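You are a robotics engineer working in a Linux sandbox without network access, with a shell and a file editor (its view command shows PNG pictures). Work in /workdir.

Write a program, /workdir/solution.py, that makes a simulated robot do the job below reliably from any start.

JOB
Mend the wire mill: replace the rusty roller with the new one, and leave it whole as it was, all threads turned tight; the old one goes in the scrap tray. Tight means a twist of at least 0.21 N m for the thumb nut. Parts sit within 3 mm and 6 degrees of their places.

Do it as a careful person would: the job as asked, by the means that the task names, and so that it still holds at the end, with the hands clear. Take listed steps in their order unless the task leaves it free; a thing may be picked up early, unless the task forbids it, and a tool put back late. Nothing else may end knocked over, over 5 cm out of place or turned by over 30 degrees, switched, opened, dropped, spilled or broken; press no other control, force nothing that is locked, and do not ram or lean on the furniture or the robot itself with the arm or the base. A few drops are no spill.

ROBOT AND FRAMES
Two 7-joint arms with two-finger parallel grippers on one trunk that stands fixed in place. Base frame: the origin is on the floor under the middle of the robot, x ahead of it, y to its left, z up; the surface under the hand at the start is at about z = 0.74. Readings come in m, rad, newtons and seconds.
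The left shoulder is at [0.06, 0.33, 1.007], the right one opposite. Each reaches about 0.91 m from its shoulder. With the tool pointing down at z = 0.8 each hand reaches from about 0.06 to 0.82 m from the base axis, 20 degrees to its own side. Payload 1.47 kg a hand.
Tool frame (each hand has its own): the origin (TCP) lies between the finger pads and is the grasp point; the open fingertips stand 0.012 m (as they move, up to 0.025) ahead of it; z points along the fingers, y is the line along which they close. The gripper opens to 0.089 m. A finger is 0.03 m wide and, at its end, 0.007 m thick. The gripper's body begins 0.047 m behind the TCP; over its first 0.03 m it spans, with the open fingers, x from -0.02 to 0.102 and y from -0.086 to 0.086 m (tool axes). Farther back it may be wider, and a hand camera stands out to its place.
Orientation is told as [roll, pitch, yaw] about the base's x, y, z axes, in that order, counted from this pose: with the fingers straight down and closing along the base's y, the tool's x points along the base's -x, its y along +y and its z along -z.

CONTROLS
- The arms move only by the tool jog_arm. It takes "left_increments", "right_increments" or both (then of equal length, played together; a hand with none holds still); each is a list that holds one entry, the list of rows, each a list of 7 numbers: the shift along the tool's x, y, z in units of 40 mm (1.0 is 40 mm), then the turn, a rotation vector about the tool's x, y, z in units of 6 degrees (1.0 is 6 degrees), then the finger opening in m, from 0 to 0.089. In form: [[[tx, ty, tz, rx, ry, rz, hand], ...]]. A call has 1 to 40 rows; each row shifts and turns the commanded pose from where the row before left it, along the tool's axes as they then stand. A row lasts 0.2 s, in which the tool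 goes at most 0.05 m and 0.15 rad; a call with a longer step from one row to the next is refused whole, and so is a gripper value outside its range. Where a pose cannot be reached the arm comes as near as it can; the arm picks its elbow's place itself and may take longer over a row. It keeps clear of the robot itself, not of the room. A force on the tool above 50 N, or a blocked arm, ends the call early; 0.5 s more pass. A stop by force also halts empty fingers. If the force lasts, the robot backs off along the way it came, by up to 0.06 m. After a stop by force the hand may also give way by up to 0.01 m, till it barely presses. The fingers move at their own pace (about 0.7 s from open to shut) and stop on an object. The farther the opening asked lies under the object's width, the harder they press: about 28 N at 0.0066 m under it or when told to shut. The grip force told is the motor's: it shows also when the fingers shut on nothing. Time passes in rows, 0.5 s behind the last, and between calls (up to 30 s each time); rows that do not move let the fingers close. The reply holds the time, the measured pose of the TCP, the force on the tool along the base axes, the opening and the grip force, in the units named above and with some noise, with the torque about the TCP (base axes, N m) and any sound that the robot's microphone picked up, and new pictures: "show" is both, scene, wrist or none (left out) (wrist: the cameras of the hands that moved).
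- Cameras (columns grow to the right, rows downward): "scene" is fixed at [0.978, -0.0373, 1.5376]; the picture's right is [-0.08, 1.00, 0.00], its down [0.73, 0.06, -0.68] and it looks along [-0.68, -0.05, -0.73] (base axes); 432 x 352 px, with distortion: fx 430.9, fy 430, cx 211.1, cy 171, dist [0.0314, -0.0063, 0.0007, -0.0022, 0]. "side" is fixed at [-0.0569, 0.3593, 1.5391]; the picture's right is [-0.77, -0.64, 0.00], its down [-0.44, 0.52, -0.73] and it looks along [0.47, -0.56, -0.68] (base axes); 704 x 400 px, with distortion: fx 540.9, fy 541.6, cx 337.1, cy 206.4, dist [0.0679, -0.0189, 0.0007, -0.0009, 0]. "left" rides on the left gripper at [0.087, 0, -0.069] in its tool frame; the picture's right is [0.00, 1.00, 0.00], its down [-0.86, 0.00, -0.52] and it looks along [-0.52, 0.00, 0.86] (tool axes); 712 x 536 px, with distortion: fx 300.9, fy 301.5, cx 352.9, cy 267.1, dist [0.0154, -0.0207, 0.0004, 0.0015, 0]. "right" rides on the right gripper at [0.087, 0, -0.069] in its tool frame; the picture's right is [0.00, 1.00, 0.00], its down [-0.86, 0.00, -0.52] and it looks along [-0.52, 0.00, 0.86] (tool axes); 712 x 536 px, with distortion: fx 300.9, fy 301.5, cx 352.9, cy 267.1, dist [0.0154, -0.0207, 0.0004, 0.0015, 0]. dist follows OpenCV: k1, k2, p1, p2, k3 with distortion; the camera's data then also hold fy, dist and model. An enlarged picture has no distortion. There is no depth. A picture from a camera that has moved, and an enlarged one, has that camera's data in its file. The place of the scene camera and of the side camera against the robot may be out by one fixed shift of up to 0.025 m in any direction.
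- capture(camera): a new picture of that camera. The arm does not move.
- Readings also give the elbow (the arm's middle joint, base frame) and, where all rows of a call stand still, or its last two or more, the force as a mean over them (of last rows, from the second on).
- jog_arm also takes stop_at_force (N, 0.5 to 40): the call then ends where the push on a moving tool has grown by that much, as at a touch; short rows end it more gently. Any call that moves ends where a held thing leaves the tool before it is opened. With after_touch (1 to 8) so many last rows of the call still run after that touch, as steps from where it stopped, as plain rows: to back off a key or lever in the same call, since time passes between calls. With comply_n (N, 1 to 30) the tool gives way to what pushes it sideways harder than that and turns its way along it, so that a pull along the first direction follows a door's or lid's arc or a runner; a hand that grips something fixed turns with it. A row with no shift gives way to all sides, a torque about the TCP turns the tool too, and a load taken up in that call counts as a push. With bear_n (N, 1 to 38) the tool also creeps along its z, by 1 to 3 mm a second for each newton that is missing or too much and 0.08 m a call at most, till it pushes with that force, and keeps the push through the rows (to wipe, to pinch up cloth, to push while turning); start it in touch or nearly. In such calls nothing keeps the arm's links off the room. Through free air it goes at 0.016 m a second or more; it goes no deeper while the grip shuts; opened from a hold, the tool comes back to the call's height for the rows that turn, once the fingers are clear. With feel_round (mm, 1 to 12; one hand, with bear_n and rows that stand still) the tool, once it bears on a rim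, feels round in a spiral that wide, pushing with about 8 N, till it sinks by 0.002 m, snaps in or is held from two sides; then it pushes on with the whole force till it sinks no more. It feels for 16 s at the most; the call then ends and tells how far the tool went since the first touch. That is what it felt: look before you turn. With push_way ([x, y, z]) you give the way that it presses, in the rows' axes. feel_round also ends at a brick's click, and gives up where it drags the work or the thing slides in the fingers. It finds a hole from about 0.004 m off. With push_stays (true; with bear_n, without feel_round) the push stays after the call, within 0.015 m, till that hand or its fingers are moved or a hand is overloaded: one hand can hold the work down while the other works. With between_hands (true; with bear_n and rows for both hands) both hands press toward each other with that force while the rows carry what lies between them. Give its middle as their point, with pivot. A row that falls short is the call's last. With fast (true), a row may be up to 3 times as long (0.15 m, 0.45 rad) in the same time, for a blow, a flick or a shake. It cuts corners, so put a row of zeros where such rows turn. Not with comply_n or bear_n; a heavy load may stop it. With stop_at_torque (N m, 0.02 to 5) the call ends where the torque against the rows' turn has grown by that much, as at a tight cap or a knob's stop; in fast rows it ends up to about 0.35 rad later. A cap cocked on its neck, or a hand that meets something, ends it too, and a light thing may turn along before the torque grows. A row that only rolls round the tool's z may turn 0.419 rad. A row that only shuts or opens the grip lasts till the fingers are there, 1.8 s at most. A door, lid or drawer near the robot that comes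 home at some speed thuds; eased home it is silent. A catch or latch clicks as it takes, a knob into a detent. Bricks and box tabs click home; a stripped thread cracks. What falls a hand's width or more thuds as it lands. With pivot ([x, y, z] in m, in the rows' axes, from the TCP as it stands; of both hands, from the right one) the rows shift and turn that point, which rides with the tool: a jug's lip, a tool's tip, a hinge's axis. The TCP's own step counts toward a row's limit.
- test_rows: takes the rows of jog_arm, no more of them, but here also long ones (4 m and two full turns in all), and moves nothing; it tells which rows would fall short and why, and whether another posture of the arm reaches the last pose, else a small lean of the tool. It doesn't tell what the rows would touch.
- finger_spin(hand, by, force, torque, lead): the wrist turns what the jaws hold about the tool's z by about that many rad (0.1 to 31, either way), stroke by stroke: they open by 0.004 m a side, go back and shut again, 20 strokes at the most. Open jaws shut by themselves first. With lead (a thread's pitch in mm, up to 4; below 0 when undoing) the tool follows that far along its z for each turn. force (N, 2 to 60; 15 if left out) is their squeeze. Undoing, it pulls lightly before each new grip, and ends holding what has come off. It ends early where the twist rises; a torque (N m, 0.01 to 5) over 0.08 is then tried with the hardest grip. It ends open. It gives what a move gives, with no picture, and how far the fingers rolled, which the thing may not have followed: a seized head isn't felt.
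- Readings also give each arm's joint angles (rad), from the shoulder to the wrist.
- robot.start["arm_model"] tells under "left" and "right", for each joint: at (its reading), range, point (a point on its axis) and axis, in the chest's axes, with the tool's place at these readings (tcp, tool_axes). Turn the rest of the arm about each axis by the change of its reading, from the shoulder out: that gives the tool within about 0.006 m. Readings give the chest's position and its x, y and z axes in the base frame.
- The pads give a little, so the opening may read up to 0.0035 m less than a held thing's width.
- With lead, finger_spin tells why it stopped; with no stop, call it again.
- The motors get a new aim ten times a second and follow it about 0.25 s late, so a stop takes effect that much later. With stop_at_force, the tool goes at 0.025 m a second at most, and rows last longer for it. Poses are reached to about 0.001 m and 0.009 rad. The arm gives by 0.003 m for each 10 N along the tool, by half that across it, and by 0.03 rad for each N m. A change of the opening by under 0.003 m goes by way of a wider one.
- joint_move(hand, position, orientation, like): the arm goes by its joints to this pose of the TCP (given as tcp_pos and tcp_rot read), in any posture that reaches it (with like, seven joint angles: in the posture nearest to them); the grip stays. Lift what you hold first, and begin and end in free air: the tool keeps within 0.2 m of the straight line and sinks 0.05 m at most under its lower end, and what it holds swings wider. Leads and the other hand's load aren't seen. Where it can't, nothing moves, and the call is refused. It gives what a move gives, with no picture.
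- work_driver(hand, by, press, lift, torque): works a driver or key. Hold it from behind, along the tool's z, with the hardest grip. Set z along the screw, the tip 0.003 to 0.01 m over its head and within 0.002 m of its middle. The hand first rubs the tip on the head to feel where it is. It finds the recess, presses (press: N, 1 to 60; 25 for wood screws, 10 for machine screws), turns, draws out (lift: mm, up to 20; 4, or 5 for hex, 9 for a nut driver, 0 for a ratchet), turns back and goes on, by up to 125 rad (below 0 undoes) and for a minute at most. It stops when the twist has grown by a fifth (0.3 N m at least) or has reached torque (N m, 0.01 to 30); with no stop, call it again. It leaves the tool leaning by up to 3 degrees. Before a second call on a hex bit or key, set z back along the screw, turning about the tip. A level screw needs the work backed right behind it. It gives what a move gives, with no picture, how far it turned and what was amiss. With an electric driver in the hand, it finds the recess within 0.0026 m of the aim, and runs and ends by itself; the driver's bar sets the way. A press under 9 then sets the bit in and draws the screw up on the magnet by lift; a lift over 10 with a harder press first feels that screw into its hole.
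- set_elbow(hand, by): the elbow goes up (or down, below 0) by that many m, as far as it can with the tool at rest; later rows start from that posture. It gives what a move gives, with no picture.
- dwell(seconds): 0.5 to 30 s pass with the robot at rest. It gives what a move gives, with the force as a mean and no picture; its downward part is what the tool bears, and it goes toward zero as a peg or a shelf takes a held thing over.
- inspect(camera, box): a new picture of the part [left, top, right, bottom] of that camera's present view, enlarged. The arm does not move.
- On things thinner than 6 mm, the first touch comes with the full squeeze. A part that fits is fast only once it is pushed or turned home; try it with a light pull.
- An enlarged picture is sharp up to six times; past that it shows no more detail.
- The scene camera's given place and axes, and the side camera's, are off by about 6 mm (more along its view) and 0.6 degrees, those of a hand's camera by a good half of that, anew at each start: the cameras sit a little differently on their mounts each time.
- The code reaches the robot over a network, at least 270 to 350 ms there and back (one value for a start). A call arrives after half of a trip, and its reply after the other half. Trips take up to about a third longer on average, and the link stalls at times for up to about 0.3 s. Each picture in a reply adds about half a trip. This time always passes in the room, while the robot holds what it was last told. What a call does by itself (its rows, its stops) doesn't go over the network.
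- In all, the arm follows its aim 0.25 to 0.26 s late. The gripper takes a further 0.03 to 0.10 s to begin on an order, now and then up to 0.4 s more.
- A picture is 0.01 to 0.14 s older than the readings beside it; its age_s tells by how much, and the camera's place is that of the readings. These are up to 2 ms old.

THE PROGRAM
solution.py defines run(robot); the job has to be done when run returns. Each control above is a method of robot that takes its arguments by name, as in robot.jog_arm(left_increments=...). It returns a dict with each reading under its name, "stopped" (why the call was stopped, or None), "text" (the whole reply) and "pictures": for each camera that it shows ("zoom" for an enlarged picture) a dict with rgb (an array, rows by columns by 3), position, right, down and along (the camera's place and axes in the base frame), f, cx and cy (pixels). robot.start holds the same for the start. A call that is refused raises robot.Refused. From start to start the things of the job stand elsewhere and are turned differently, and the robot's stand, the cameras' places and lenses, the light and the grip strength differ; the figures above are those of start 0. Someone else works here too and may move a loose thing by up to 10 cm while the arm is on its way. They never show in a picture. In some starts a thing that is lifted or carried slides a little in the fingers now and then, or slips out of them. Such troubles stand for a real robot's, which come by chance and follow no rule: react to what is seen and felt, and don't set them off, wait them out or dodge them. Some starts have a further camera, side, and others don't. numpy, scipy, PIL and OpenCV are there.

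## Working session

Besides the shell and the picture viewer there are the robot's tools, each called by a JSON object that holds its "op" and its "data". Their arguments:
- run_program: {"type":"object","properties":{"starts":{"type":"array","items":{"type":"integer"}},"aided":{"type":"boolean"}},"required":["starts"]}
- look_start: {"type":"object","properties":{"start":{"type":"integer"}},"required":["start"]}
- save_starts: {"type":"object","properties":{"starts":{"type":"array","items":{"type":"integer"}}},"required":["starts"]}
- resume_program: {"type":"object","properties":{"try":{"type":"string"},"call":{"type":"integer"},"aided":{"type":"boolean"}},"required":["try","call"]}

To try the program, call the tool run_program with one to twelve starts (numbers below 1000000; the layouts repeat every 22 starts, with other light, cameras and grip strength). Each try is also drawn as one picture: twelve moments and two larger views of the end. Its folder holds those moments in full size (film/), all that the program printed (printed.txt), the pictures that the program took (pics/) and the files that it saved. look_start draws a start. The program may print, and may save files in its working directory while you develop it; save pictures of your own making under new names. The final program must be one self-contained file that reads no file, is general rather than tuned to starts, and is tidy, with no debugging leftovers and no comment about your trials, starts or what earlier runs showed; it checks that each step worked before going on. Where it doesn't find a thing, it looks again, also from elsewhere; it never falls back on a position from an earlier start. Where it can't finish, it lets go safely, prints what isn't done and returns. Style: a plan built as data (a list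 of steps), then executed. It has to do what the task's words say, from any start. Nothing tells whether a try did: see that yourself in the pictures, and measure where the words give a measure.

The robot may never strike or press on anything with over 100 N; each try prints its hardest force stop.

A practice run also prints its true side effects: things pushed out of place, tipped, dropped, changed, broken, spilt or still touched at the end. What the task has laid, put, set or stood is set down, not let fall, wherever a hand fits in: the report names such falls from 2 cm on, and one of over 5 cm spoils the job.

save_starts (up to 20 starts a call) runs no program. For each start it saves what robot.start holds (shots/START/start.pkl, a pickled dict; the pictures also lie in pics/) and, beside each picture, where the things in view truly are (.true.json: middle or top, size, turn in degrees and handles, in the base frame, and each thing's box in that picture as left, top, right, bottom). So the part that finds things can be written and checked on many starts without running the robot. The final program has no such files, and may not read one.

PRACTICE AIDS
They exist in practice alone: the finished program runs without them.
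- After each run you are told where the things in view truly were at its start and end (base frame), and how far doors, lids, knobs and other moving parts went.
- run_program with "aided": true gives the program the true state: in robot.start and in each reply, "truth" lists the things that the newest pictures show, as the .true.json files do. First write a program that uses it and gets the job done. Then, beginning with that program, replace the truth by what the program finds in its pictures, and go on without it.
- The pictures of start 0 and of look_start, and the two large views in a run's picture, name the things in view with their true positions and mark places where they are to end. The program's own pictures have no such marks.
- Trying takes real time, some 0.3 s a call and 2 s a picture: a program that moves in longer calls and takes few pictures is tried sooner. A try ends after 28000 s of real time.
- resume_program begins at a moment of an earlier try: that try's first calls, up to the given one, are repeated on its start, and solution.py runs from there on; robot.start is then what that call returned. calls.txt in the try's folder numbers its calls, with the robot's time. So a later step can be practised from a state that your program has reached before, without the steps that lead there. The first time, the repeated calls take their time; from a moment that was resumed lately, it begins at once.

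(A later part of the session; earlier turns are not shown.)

View /workdir/v/m0.png

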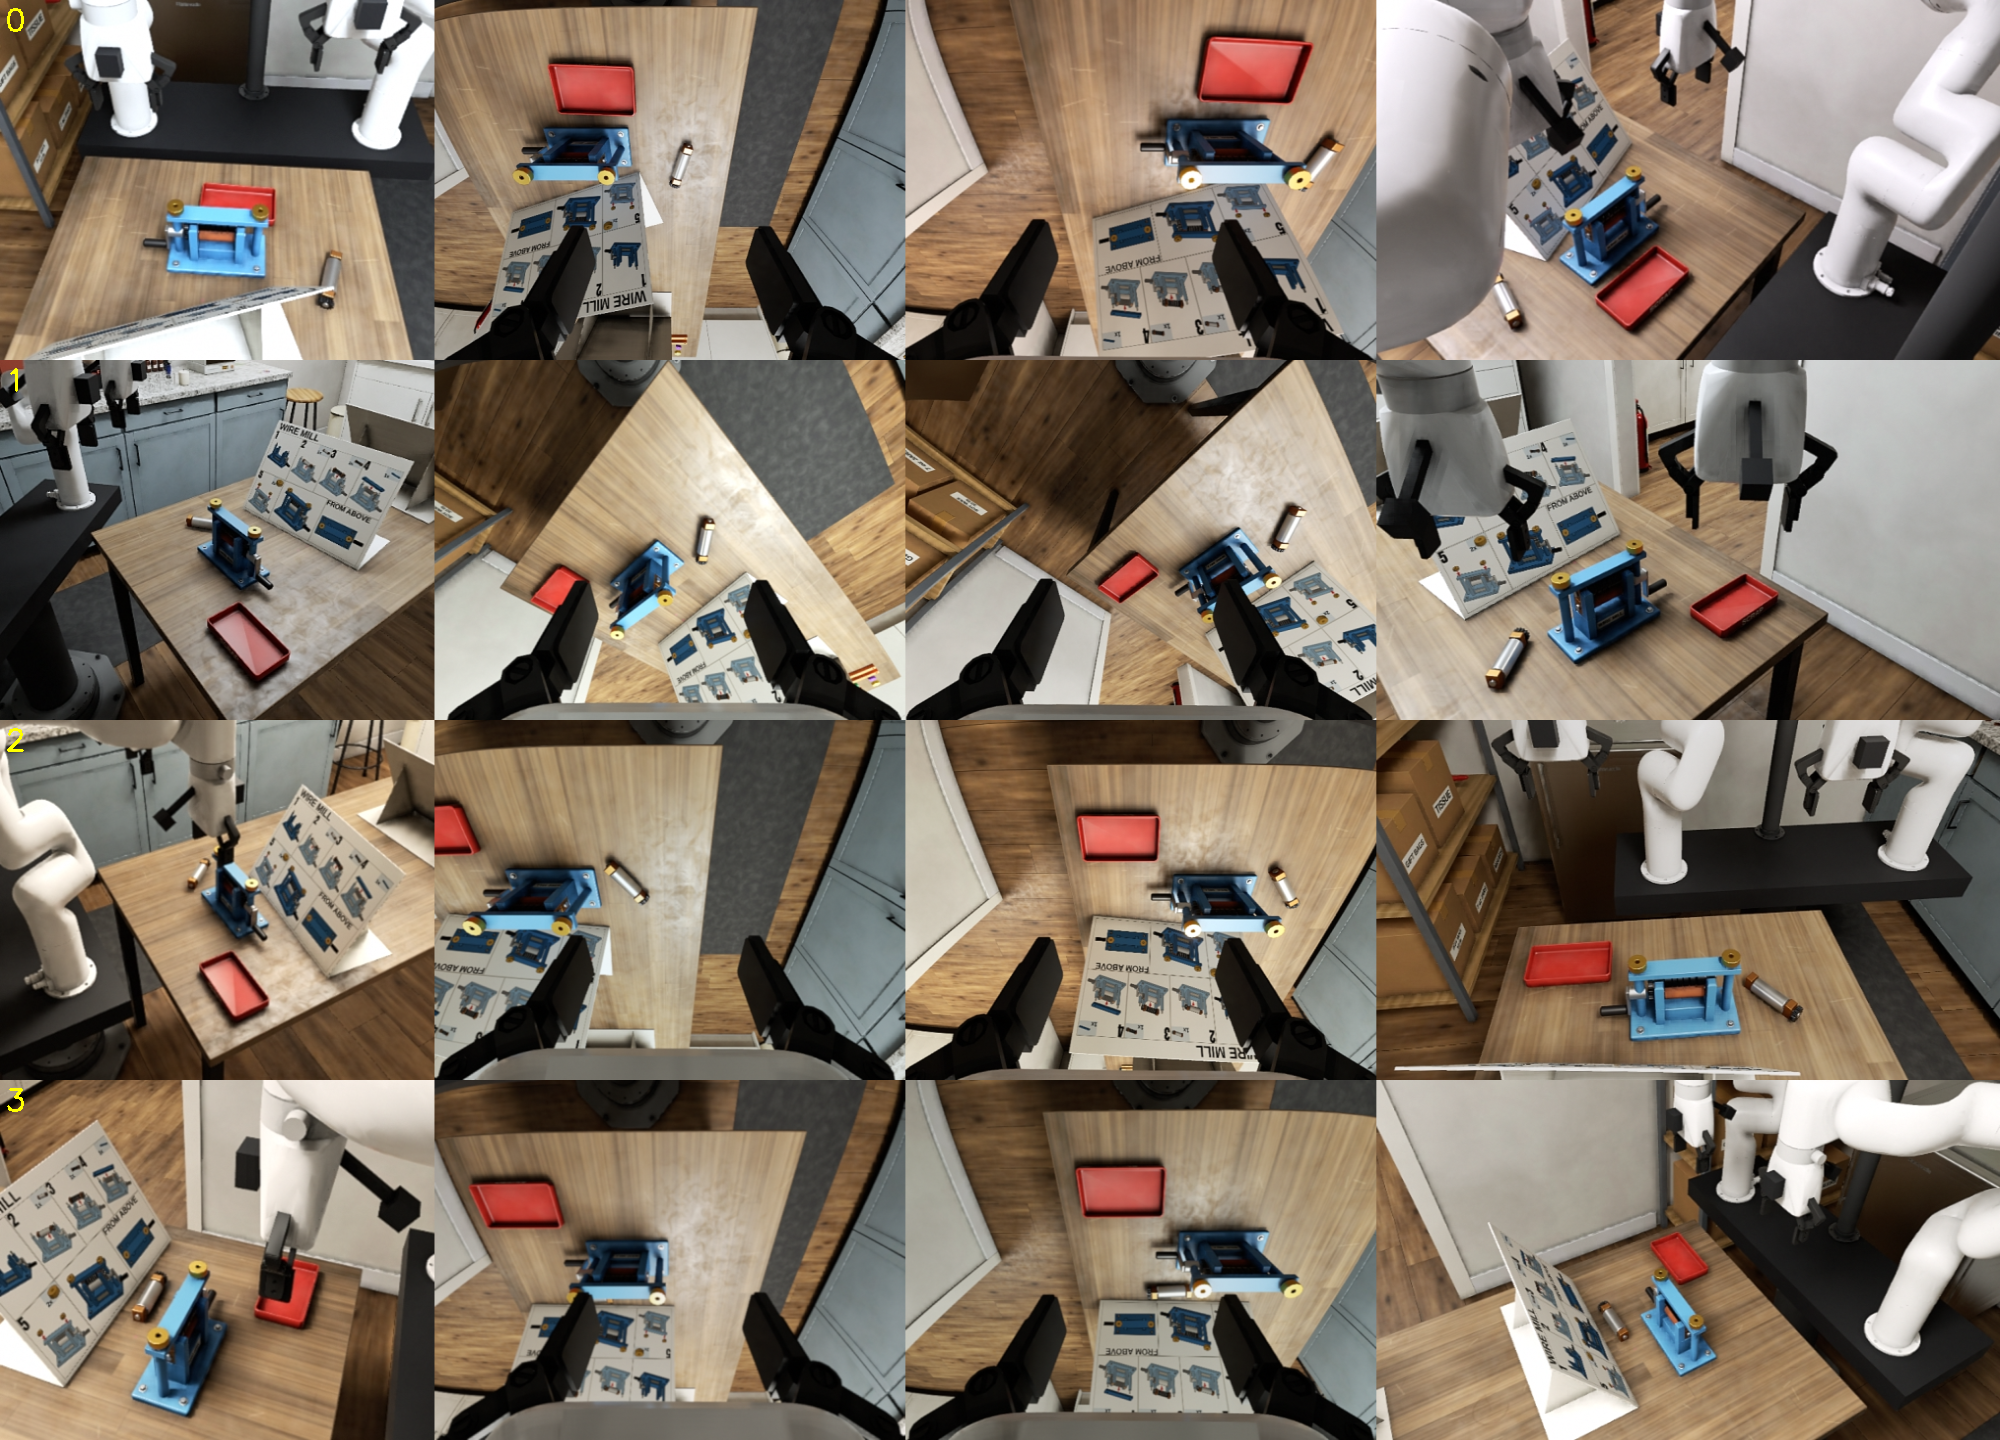

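View /workdir/v/m4.png

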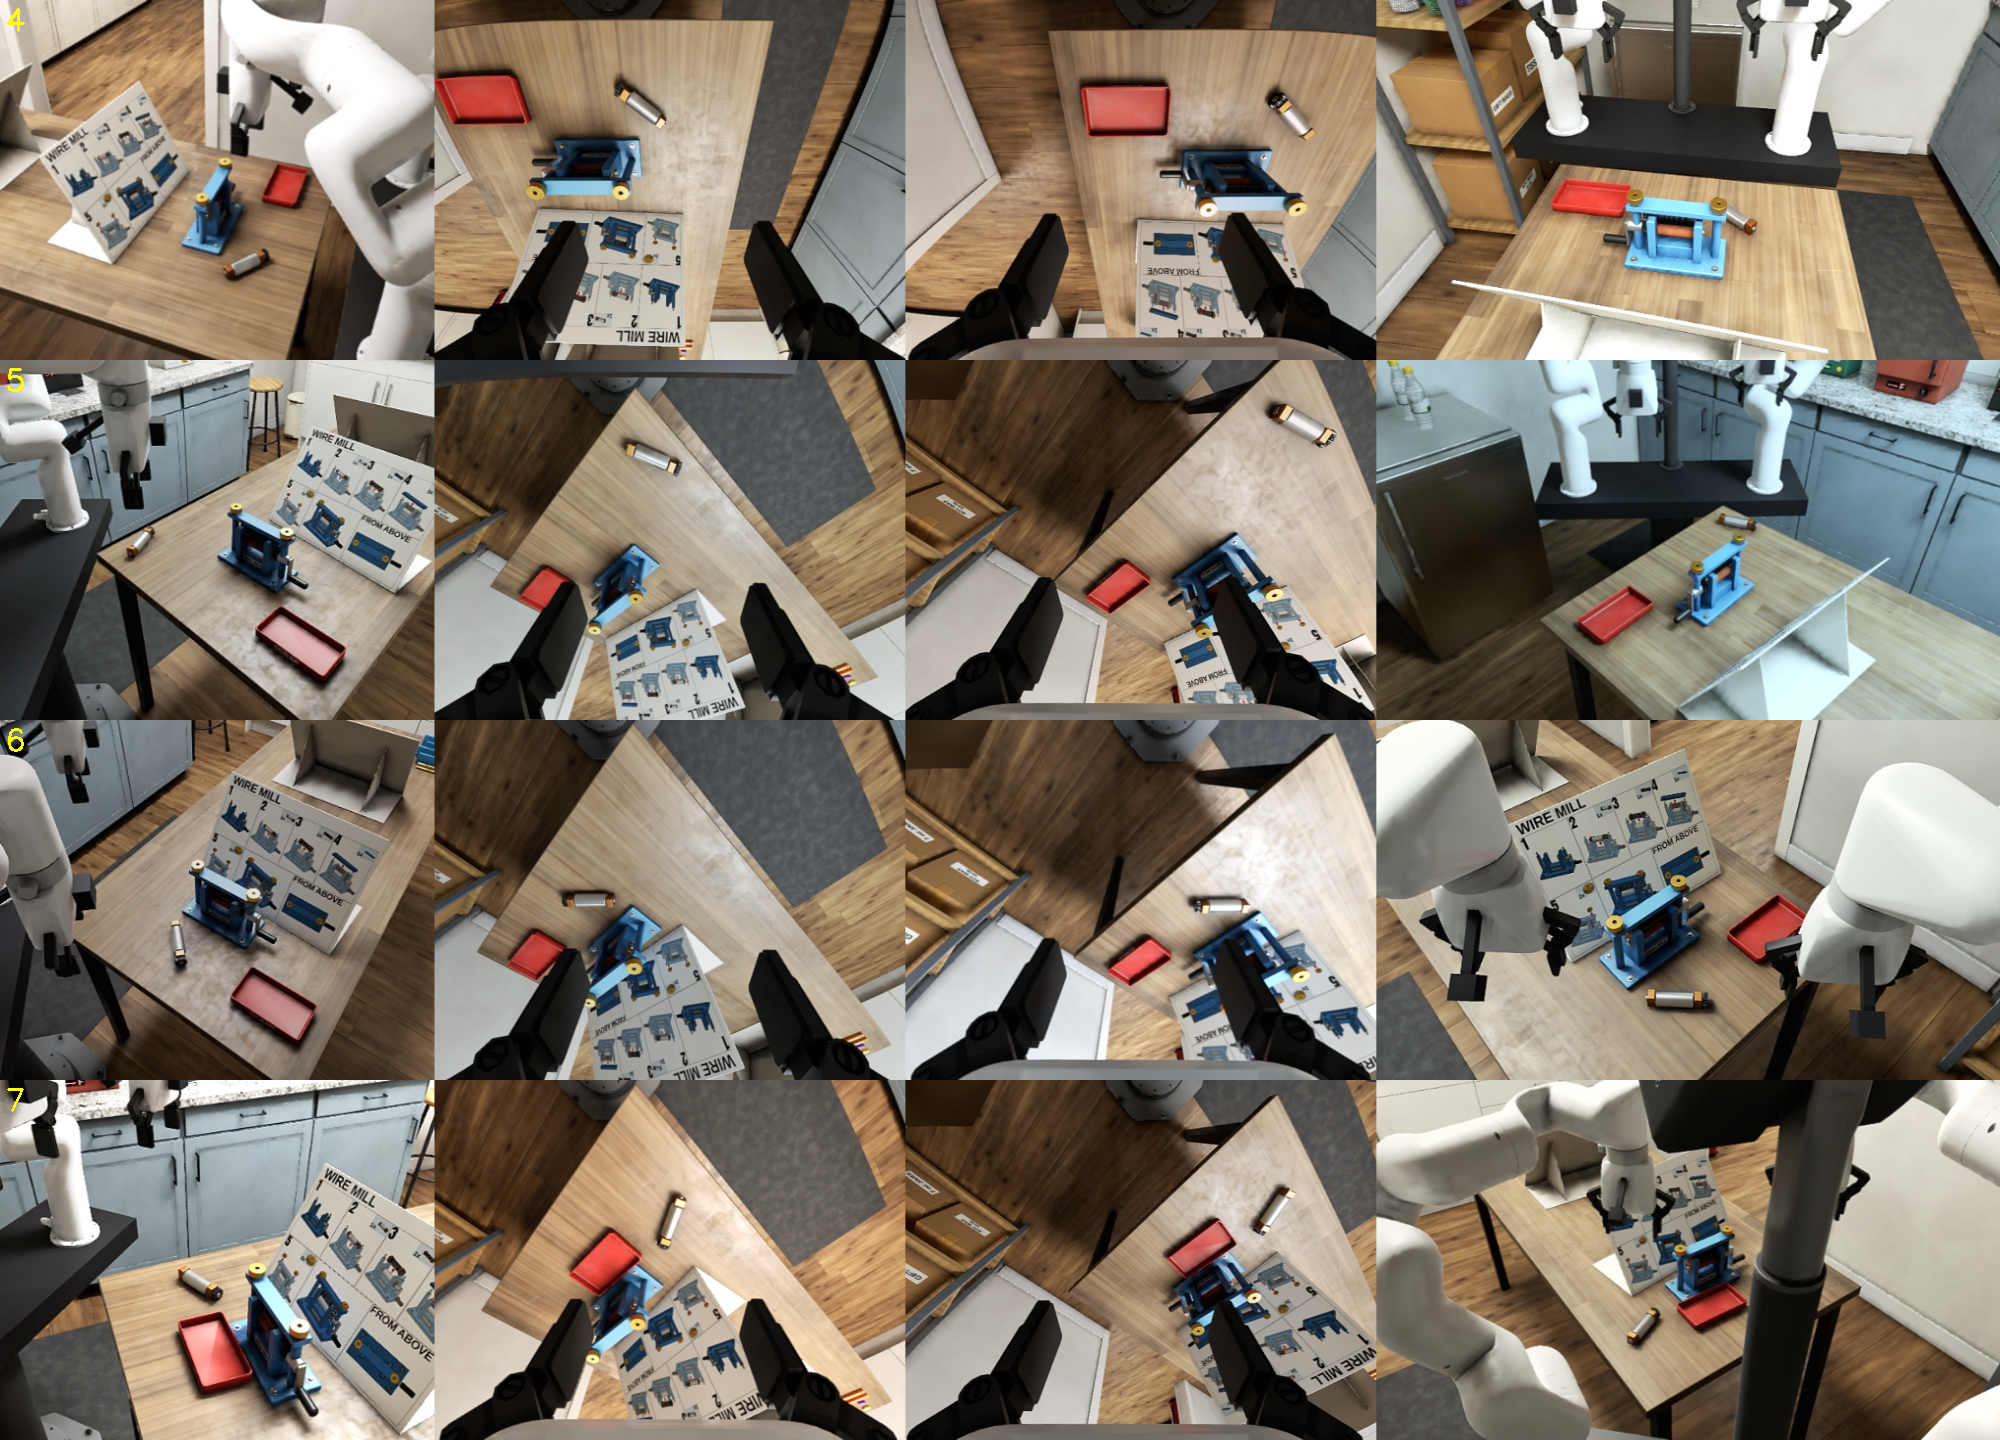

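```bash
cd /workdir && cat > /tmp/mont.py <<'E'
import pickle,numpy as np,cv2
tiles=[]
for s in range(8,22):
    d=pickle.load(open(f'shots/{s}/start.pkl','rb'))
    ims=[]
    for c in ['left','right']:
        im=d['pictures'][c]['rgb'][:420,50:662]
        ims.append(cv2.resize(im,(330,226),interpolation=cv2.INTER_AREA))
    r=np.ascontiguousarray(np.hstack(ims))
    cv2.putText(r,str(s),(5,30),0,1,(255,255,0),2)
    tiles.append(r)
tiles.append(tiles[0]*0)
cv2.imwrite('v/m8.png',np.vstack([np.hstack(tiles[i:i+3]) for i in range(0,15,3)])[:,:,::-1])
E
python3 /tmp/mont.py
```

```text
(no output)
```

View /workdir/v/m8.png

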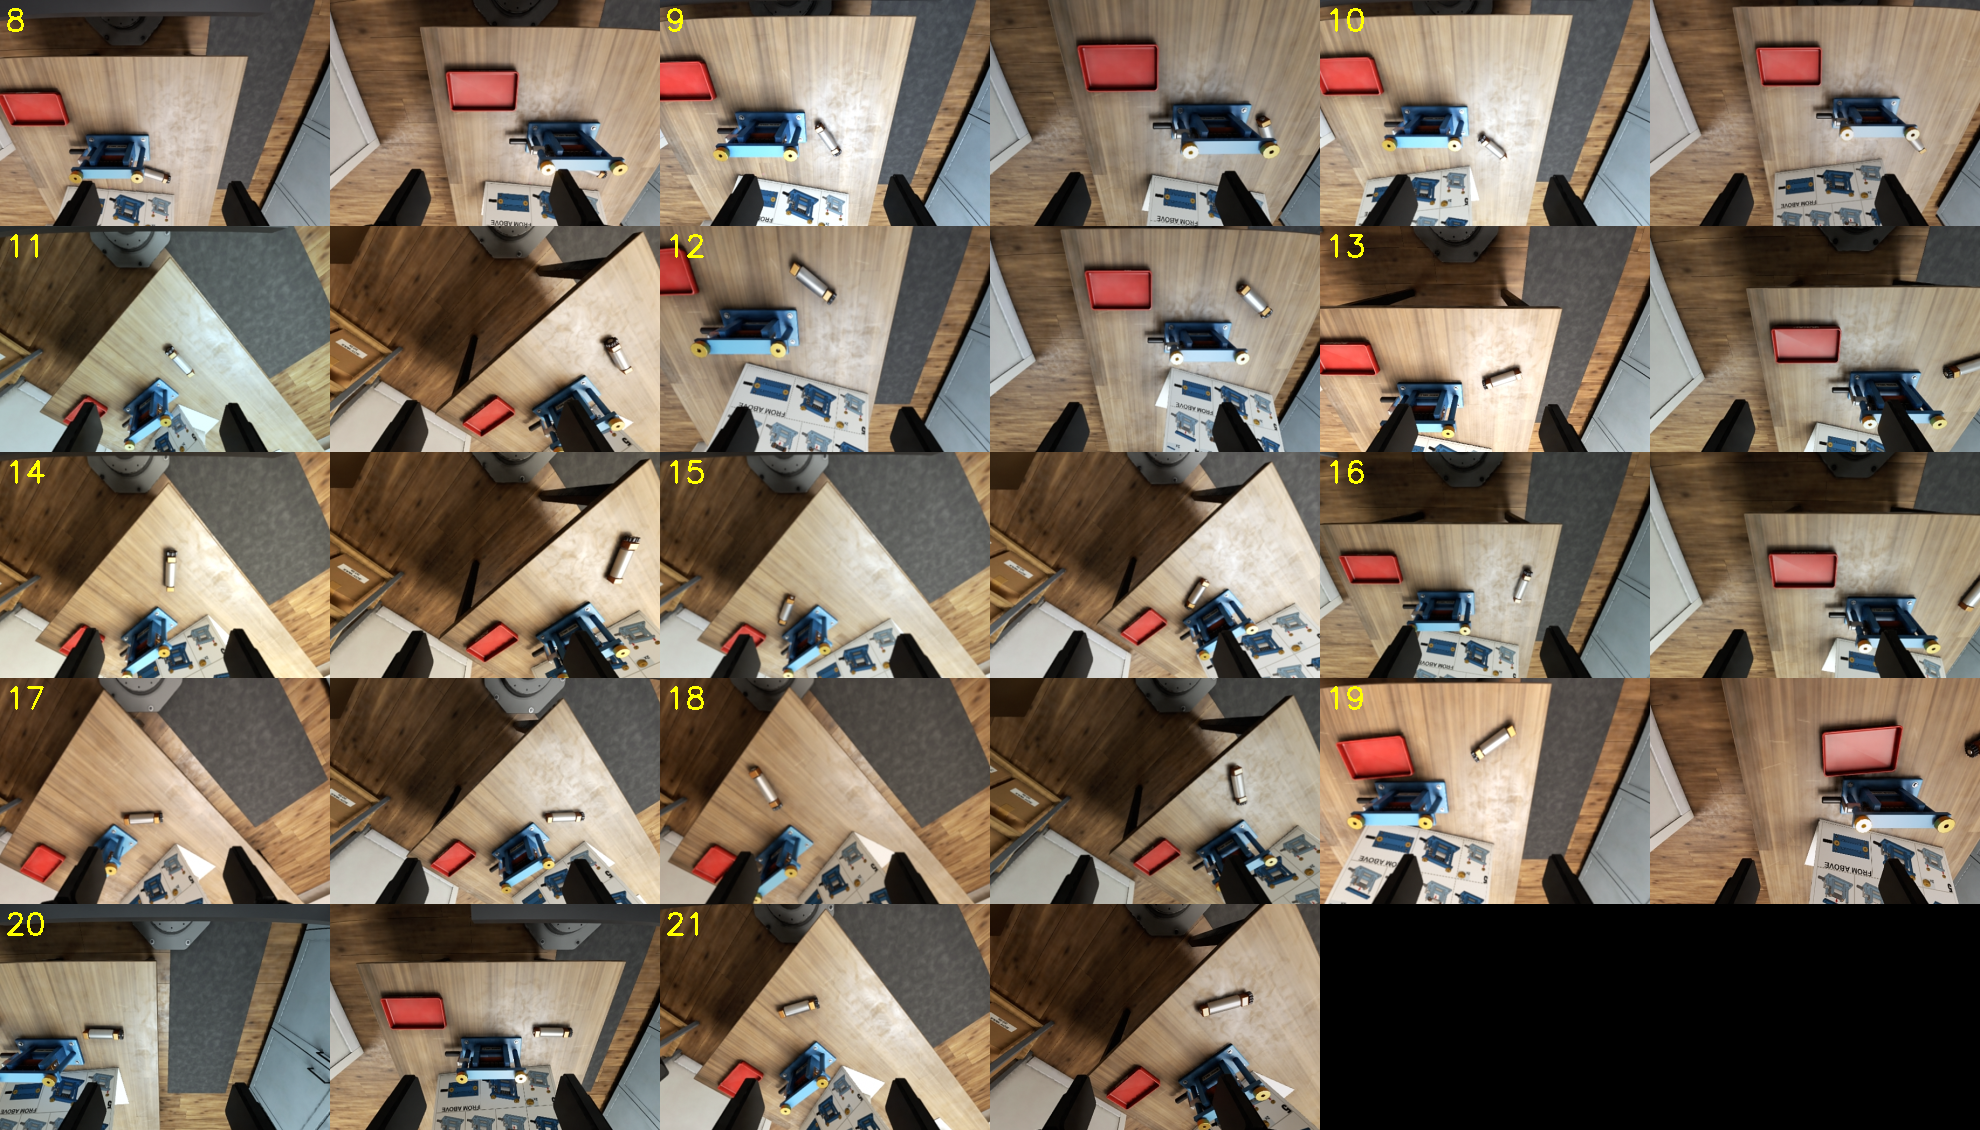

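```bash
cd /workdir && cat > lib0.py <<'E'
import numpy as np, cv2, pickle
from scipy.spatial.transform import Rotation as Rot
R0=np.diag([-1.,1.,-1.])
def rot_of(rpy): return Rot.from_euler('xyz',rpy).as_matrix()@R0
def rpy_of(R): return Rot.from_matrix(R@R0).as_euler('xyz')
class Arm:
    def __init__(s,robot,hand,st):
        s.r=robot; s.h=hand; s.st=st
        s.p=np.array(st[hand+'_tcp_pos']); s.R=rot_of(st[hand+'_tcp_rot']); s.g=min(.089,st[hand+'_gripper_width'])
    def rows(s,p,R,g,step=.04,ang=.12,n=None):
        p=np.array(p,float)
        rv=Rot.from_matrix(s.R.T@R).as_rotvec()
        n=n or int(max(1,np.ceil(np.linalg.norm(p-s.p)/step),np.ceil(np.linalg.norm(rv)/ang)))
        out=[]; Rc=s.R.copy(); d=(p-s.p)/n
        for i in range(n):
            out.append(list(Rc.T@d/.04)+list(np.degrees(rv/n)/6)+[g])
            Rc=Rc@Rot.from_rotvec(rv/n).as_matrix()
        return [[float(x) for x in r] for r in out]
    def go(s,p=None,R=None,g=None,step=.04,still=0,n=None,**kw):
        p=s.p if p is None else np.array(p,float); R=s.R if R is None else R; g=s.g if g is None else g
        rows=s.rows(p,R,g,step,n=n)+[[0,0,0,0,0,0,g]]*still
        for i in range(0,len(rows),40):
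            o=s.r.jog_arm(**{s.h+'_increments':[rows[i:i+40]]},**kw)
        s.p,s.R,s.g=p,R,g
        if o['stopped']: s.sync(o)
        s.show(o)
        return o
    def sync(s,o):
        s.p=np.array(o[s.h+'_tcp_pos']); s.R=rot_of(o[s.h+'_tcp_rot'])
    def show(s,o):
        h=s.h
        print('t',o['t'],h,'cmd',np.round(s.p,4),'pos',o[h+'_tcp_pos'],o[h+'_tcp_rot'],'F',o[h+'_contact_force'],'T',o[h+'_ft_torque'],'w',o[h+'_gripper_width'],o[h+'_grasp_force'],'stop',o['stopped'])
def ori(yaw,pitch=0,roll=0):
    return Rot.from_euler('xyz',[roll,pitch,yaw],degrees=True).as_matrix()@R0
def proj(pic,P):
    d=np.atleast_2d(P)-pic['position']
    z=d@pic['along']; return np.c_[pic['cx']+pic['f']*(d@pic['right'])/z,pic['cy']+pic['f']*(d@pic['down'])/z]
def zoom(robot,cam,pic,P,half):
    u,v=proj(pic,P)[0]
    return robot.inspect(camera=cam,box=[int(max(0,u-half)),int(max(0,v-half*.75)),int(min(711,u+half)),int(min(535,v+half*.75))])
E
cat > e1.py <<'E'
def run(robot):
    st=robot.start
    print(st['truth'])
    L=Arm(robot,'left',st); Rr=Arm(robot,'right',st)
    Rr.go([.35,-.35,1.1])
    o=L.go([.55,0.05,1.10],ori(0,-20),show='wrist')
    print(o['text'])
    z=robot.inspect(camera='left',box=[150,100,560,400]); print(z['text']); print({k:(v.shape if k=='rgb' else v) for k,v in z['pictures']['zoom'].items()})
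    o=L.go([.36,0.03,.90],ori(0,-50),show='wrist')
    zoom(robot,'left',o['pictures']['left'],[.47,.03,.82],190)
    o=L.go([.39,0.03,.93],ori(0,-30),show='wrist')
    zoom(robot,'left',o['pictures']['left'],[.47,.03,.82],190)
    o=L.go([.46,0.03,.97],ori(0,0),show='wrist')
    zoom(robot,'left',o['pictures']['left'],[.47,.03,.85],190)
    o=L.go([.52,0.22,.95],ori(0,0),show='wrist')
    o=L.go([.52,0.22,.86],ori(0,0),show='wrist')
    zoom(robot,'left',o['pictures']['left'],[.508,.198,.755],130)
E
cat lib0.py e1.py > solution.py
```

```text
(no output)
```

{"op": "run_program", "data": {"starts": [9], "aided": true}}

```text
start 9: the program ran to its end; ended at 17 s after 12 calls; force stops 0; side effects: none; picture: runs/003_start9/film.png
truly, at the start (base frame, m): new roller middle [0.508, 0.198, 0.755], turned 32.0 degrees; grooved roller middle [0.47, 0.025, 0.846], turned -90.0 degrees; mill bridge middle [0.47, 0.03, 0.869], turned -90.0 degrees; thumb nut middle [0.47, 0.109, 0.885], turned -90.0 degrees; thumb nut middle [0.47, -0.049, 0.885], turned -90.0 degrees; rusty roller middle [0.47, 0.025, 0.815], turned -90.0 degrees; scrap top [0.335, -0.195, 0.744], turned -90.0 degrees; scrap tray middle [0.335, -0.195, 0.752], turned -90.0 degrees
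truly, at the end (base frame, m): new roller middle [0.508, 0.198, 0.755], turned 32.0 degrees; grooved roller middle [0.47, 0.025, 0.846], turned -90.0 degrees; mill bridge middle [0.47, 0.03, 0.869], turned -90.0 degrees; thumb nut middle [0.47, 0.109, 0.885], turned -90.0 degrees; thumb nut middle [0.47, -0.049, 0.885], turned -90.0 degrees; rusty roller middle [0.47, 0.025, 0.815], turned -90.0 degrees; scrap top [0.335, -0.195, 0.744], turned -90.0 degrees; wire mill leaflet middle [0.804, 0.056, 0.873], turned -103.0 degrees; scrap tray middle [0.335, -0.195, 0.752], turned -90.0 degrees
4]}, {'name': 'rusty roller', 'centre': [0.47, 0.025, 0.815], 'size': [0.121, 0.03, 0.03], 'yaw': -90.0, 'tilt': 0, 'foot_top_z': [0.8, 0.83]}, {'name': 'scrap', 'top': [0.335, -0.195, 0.744], 'size': [0.164, 0.089], 'yaw': -90.0}, {'name': 'scrap tray', 'centre': [0.335, -0.195, 0.752], 'size': [0.17, 0.095, 0.024], 'yaw': -90.0, 'tilt': 0, 'foot_top_z': [0.74, 0.764]}]
t 2.0 right cmd [ 0.35 -0.35  1.1 ] pos [0.3491, -0.3508, 1.0967] [0.003, 0.0, 0.0] F [0.5, 0.8, 0.3] T [-0.03, 0.01, 0.0] w 0.0888 0.0 stop None
t 4.2 left cmd [0.55 0.05 1.1 ] pos [0.5504, 0.0507, 1.0986] [0.0, -0.344, 0.002] F [0.7, -0.6, 0.3] T [-0.06, 0.03, 0.0] w 0.0889 0.1 stop None
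t: 4.2
left_tcp_pos: [0.5504, 0.0507, 1.0986]
left_tcp_rot: [0.0, -0.344, 0.002]
left_contact_force: [0.7, -0.6, 0.3]
left_ft_torque: [-0.06, 0.03, 0.0]
left_gripper_width: 0.0889
left_grasp_force: 0.1
left_joint angles: [1.199, 0.075, -0.639, 1.693, -0.155, 1.101, -2.522]
left_elbow: [0.1098, 0.2834, 1.2954]
right_tcp_pos: [0.3491, -0.3506, 1.0972]
right_tcp_rot: [0.0, 0.0, -0.002]
right_contact_force: [-1.0, 0.5, 0.3]
right_ft_torque: [0.01, -0.02, 0.03]
right_gripper_width: 0.0888
right_grasp_force: 0.1
right_joint angles: [0.77, -0.78, -0.518, 2.206, -0.358, 1.641, -2.784]
right_elbow: [-0.0467, -0.471, 1.2444]
left joints allow a turn about the tool's z of: [0.524, -5.585]
chest position: [0.0, 0.0001, 1.0071]
chest axes: [[1.0, 0.0, 0.0], [0.0, 1.0, -0.0001], [0.0, 0.0001, 1.0]]
1.74 times; it has an f, cx and cy of its own
{'position': array([0.4457, 0.0498, 1.1349]), 'right': array([-9.0e-04,  1.0e+00, -3.1e-03]), 'down': array([0.6293, 0.003 , 0.7771]), 'along': array([ 0.7771, -0.0013, -0.6293]), 'f': 522.2, 'cx': 353.5, 'cy': 299.5, 'age_s': 0.035, 'rgb': (539, 712, 3)}
t 7.1 left cmd [0.36 0.03 0.9 ] pos [0.3606, 0.0311, 0.9011] [-0.005, -0.873, 0.002] F [-0.2, -0.4, -0.7] T [0.01, -0.04, 0.02] w 0.0889 0.0 stop None
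t 9.1 left cmd [0.39 0.03 0.93] pos [0.3897, 0.0314, 0.93] [0.005, -0.525, -0.005] F [-0.2, -1.3, 0.4] T [-0.03, -0.01, 0.04] w 0.0889 0.0 stop None
t 11.6 left cmd [0.46 0.03 0.97] pos [0.4595, 0.0306, 0.9711] [-0.002, 0.0, 0.002] F [0.5, -0.4, 0.6] T [0.04, -0.02, -0.01] w 0.0889 0.0 stop None
t 14.2 left cmd [0.52 0.22 0.95] pos [0.5196, 0.2191, 0.9493] [-0.002, 0.0, -0.002] F [0.0, 0.1, 0.1] T [0.02, 0.0, 0.0] w 0.0889 0.1 stop None
t 15.8 left cmd [0.52 0.22 0.86] pos [0.5194, 0.2184, 0.8607] [0.0, 0.0, 0.001] F [-0.9, -0.1, 0.6] T [-0.01, 0.04, 0.04] w 0.0889 0.0 stop None
```

```bash
cd /workdir && ls -R runs/003_start9 && cat runs/003_start9/calls.txt
```

```text
runs/003_start9:
calls.txt
film
film.png
pics
printed.txt
solution.py

runs/003_start9/film:
00_0s.png
01_0s.png
02_7s.png
03_7s.png
04_7s.png
05_7s.png
06_15s.png
07_15s.png
08_15s.png
09_15s.png
10_17s.png
11_17s.png

runs/003_start9/pics:
000_left.json
000_left.png
000_right.json
000_right.png
000_scene.json
000_scene.png
000_side.json
000_side.png
002_left.json
002_left.png
003_zoom.json
003_zoom.png
004_left.json
004_left.png
006_zoom.json
006_zoom.png
007_left.json
007_left.png
008_zoom.json
008_zoom.png
009_left.json
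009_left.png
010_zoom.json
010_zoom.png
011_left.json
011_left.png
013_left.json
013_left.png
014_zoom.json
014_zoom.png
1 2.0 s jog_arm
2 4.2 s jog_arm
3 4.7 s inspect
4 7.1 s jog_arm
5 7.5 s inspect
6 9.1 s jog_arm
7 9.6 s inspect
8 11.6 s jog_arm
9 12.1 s inspect
10 14.2 s jog_arm
11 15.8 s jog_arm
12 16.3 s inspect
```

```bash
cd /workdir && cat > mont.py <<'E'
import sys,cv2,numpy as np
out=sys.argv[1]; cols=int(sys.argv[2]); W=int(sys.argv[3]); H=W*3//4
t=[]
for f in sys.argv[4:]:
    im=cv2.imread(f); s=min(W/im.shape[1],H/im.shape[0]); im=cv2.resize(im,None,fx=s,fy=s,interpolation=cv2.INTER_AREA)
    c=np.zeros((H,W,3),np.uint8); c[:im.shape[0],:im.shape[1]]=im[:H,:W]; cv2.putText(c,'/'.join(f.split('/')[-3:]).replace('/pics',''),(3,14),0,.45,(0,255,255),1); t.append(c)
while len(t)%cols: t.append(t[0]*0)
cv2.imwrite(out,np.vstack([np.hstack(t[i:i+cols]) for i in range(0,len(t),cols)]))
E
P=runs/003_start9/pics; python3 mont.py v/a.png 3 660 $P/002_left.png $P/003_zoom.png $P/006_zoom.png $P/008_zoom.png $P/010_zoom.png $P/014_zoom.png
```

```text
(no output)
```

View /workdir/v/a.png

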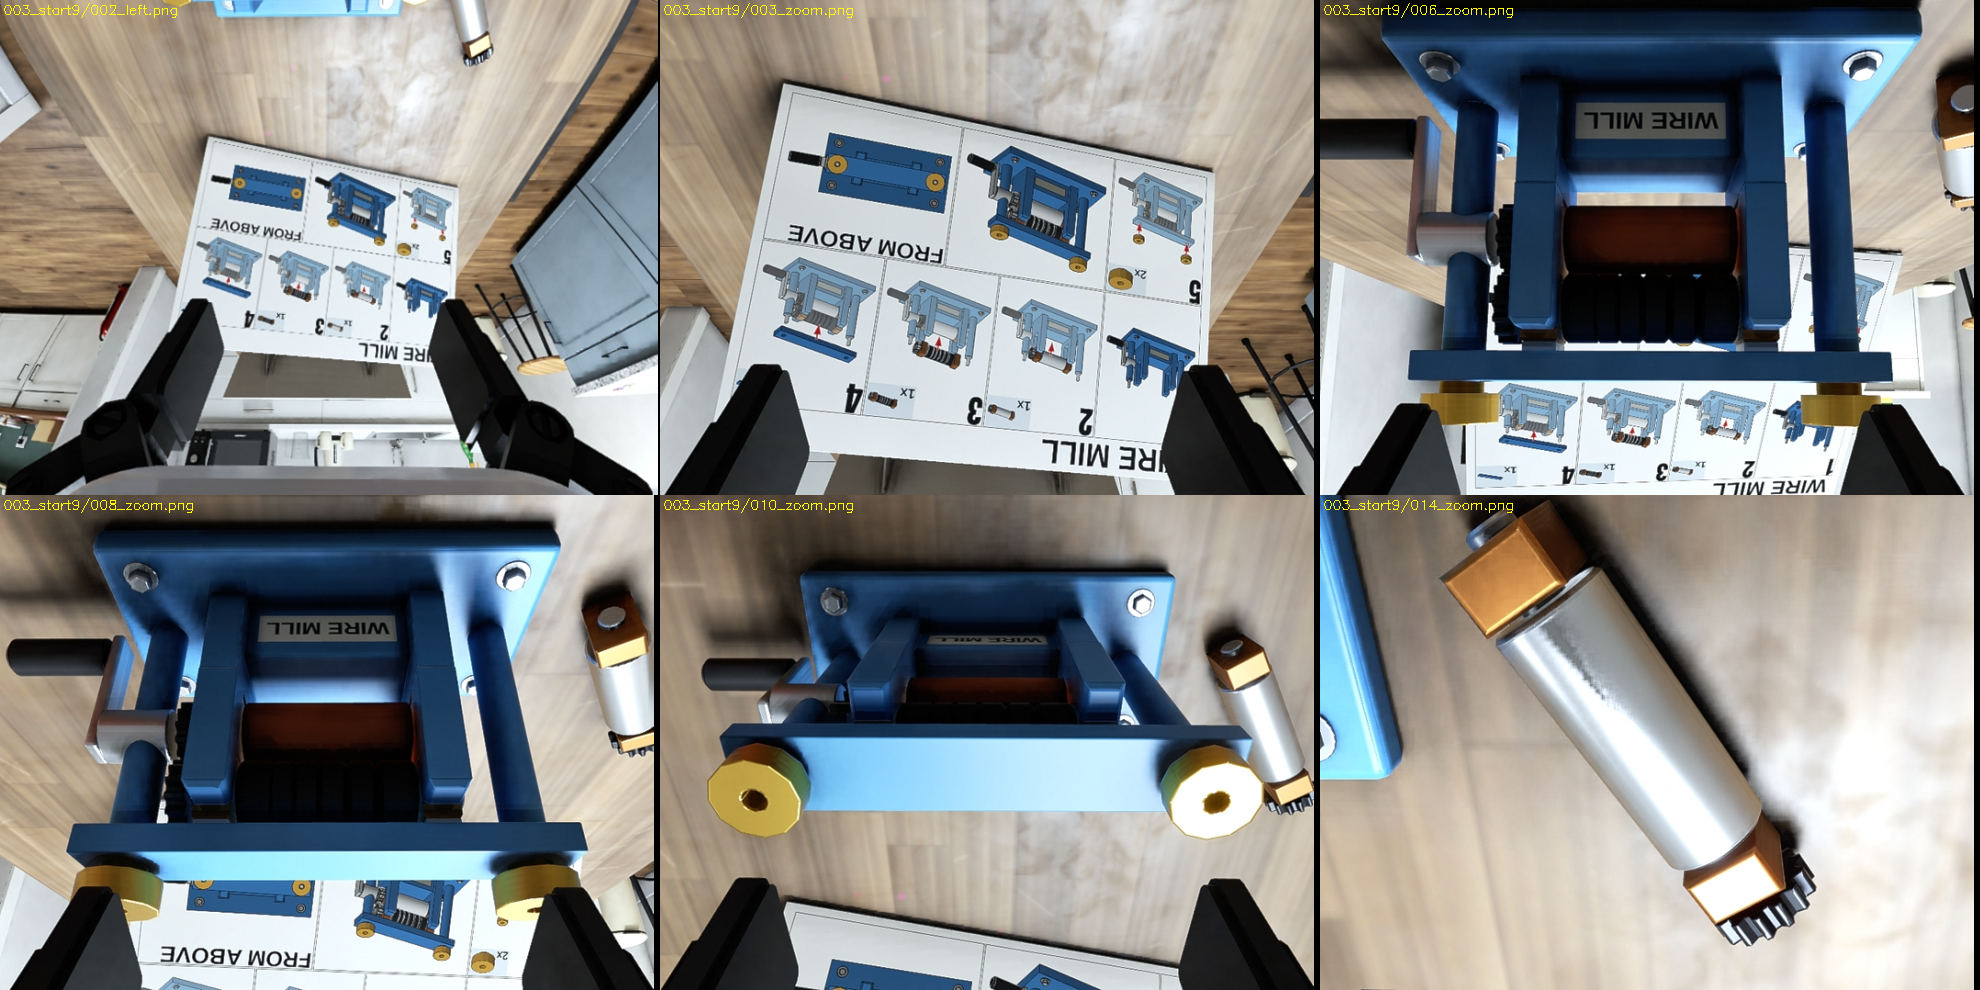

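```bash
cd /workdir && cat > e1.py <<'E'
def run(robot):
    st=robot.start
    L=Arm(robot,'left',st); Rr=Arm(robot,'right',st)
    Rr.go([.35,-.35,1.1])
    o=L.go([.60,0.08,1.07],ori(-13,-30),show='wrist')
    for b in ([200,200,380,335],[330,200,510,335],[200,90,380,225],[330,90,510,225]):
        robot.inspect(camera='left',box=b)
    o=L.go([.52,0.25,1.0],ori(0,0))
    c=np.array([.508,.198,.755]); a=np.radians(32); u=np.array([np.cos(a),np.sin(a),0]); w=np.array([-u[1],u[0],0])
    o=L.go(c-u*.13+[0,0,.08],ori(32,-35),show='wrist')
    zoom(robot,'left',o['pictures']['left'],c-u*.04,70)
    o=L.go([.50,0.3,.9],ori(-58,0))
    o=L.go(c+w*.07+[0,0,.075],ori(-58,-35),show='wrist')
    zoom(robot,'left',o['pictures']['left'],c,140)
    o=L.go(c+w*.0+[0,0,.2],ori(-58,0))
    o=L.go(c+w*.0+[0,0,.2],ori(-58,25),show='wrist')
    zoom(robot,'left',o['pictures']['left'],c,80)
E
cat lib0.py e1.py > solution.py
```

```text
(no output)
```

{"op": "run_program", "data": {"starts": [9], "aided": true}}

```text
start 9: the program ran to its end; ended at 23 s after 15 calls; force stops 0; side effects: none; picture: runs/004_start9/film.png
truly, at the start (base frame, m): new roller middle [0.508, 0.198, 0.755], turned 32.0 degrees; grooved roller middle [0.47, 0.025, 0.846], turned -90.0 degrees; mill bridge middle [0.47, 0.03, 0.869], turned -90.0 degrees; thumb nut middle [0.47, 0.109, 0.885], turned -90.0 degrees; thumb nut middle [0.47, -0.049, 0.885], turned -90.0 degrees; rusty roller middle [0.47, 0.025, 0.815], turned -90.0 degrees; scrap top [0.335, -0.195, 0.744], turned -90.0 degrees; scrap tray middle [0.335, -0.195, 0.752], turned -90.0 degrees
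truly, at the end (base frame, m): new roller middle [0.508, 0.198, 0.755], turned 32.0 degrees; grooved roller middle [0.47, 0.025, 0.846], turned -90.0 degrees; mill bridge middle [0.47, 0.03, 0.869], turned -90.0 degrees; thumb nut middle [0.47, 0.109, 0.885], turned -74.0 degrees; thumb nut middle [0.47, -0.049, 0.885], turned -90.0 degrees; rusty roller middle [0.47, 0.025, 0.815], turned -90.0 degrees; scrap top [0.335, -0.195, 0.744], turned -90.0 degrees; wire mill leaflet middle [0.804, 0.056, 0.873], turned -103.0 degrees; scrap tray middle [0.335, -0.195, 0.752], turned -90.0 degrees
t 2.7 right cmd [ 0.35 -0.35  1.1 ] pos [0.3495, -0.3493, 1.0972] [0.0, 0.0, 0.0] F [0.0, 0.6, -0.2] T [0.02, 0.03, 0.01] w 0.0888 0.0 stop None
t 5.1 left cmd [0.6  0.08 1.07] pos [0.6003, 0.081, 1.0683] [-0.002, -0.519, -0.225] F [0.0, 0.1, 0.1] T [0.01, -0.03, 0.0] w 0.0889 0.1 stop None
t 9.2 left cmd [0.52 0.25 1.  ] pos [0.5224, 0.2506, 1.0001] [-0.002, -0.003, 0.002] F [0.7, 0.2, -0.3] T [0.01, -0.01, 0.0] w 0.0889 0.0 stop None
t 11.4 left cmd [0.3978 0.1291 0.835 ] pos [0.3974, 0.1277, 0.8358] [0.0, -0.615, 0.558] F [-0.9, 0.6, 0.5] T [0.03, 0.05, 0.0] w 0.0889 0.0 stop None
t 16.4 left cmd [0.5 0.3 0.9] pos [0.4931, 0.2925, 0.8969] [0.024, -0.032, -0.93] F [-0.3, 0.3, 0.0] T [-0.01, -0.05, 0.03] w 0.0889 0.0 stop None
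t 18.4 left cmd [0.4709 0.2574 0.83  ] pos [0.4864, 0.2813, 0.8779] [0.019, -0.166, -0.922] F [0.7, 0.7, -0.1] T [-0.01, 0.0, 0.0] w 0.0889 0.1 stop None
t 21.1 left cmd [0.508 0.198 0.955] pos [0.5589, 0.187, 0.9615] [0.021, 0.443, -0.903] F [-0.2, -0.5, -0.1] T [-0.04, 0.04, 0.0] w 0.0889 0.0 stop None
t 22.1 left cmd [0.508 0.198 0.955] pos [0.558, 0.187, 0.9607] [0.023, 0.477, -0.899] F [-1.2, -0.3, -0.2] T [0.06, -0.01, 0.01] w 0.0889 0.0 stop None
```

```bash
cd /workdir && P=runs/004_start9/pics; ls $P/*zoom.png; python3 - <<'E'
import cv2,glob,numpy as np
fs=sorted(glob.glob('/workdir/runs/004_start9/pics/*zoom.png'))
t=[cv2.resize(cv2.rotate(cv2.imread(f),cv2.ROTATE_180),(660,495)) for f in fs]
t=[t[1],t[0],t[4],t[3],t[2],t[5]]
cv2.imwrite('/workdir/v/a.png',np.vstack([np.hstack(t[:3]),np.hstack(t[3:])]))
E
```

```text
runs/004_start9/pics/004_zoom.png
runs/004_start9/pics/005_zoom.png
runs/004_start9/pics/006_zoom.png
runs/004_start9/pics/007_zoom.png
runs/004_start9/pics/011_zoom.png
runs/004_start9/pics/015_zoom.png
runs/004_start9/pics/018_zoom.png
```

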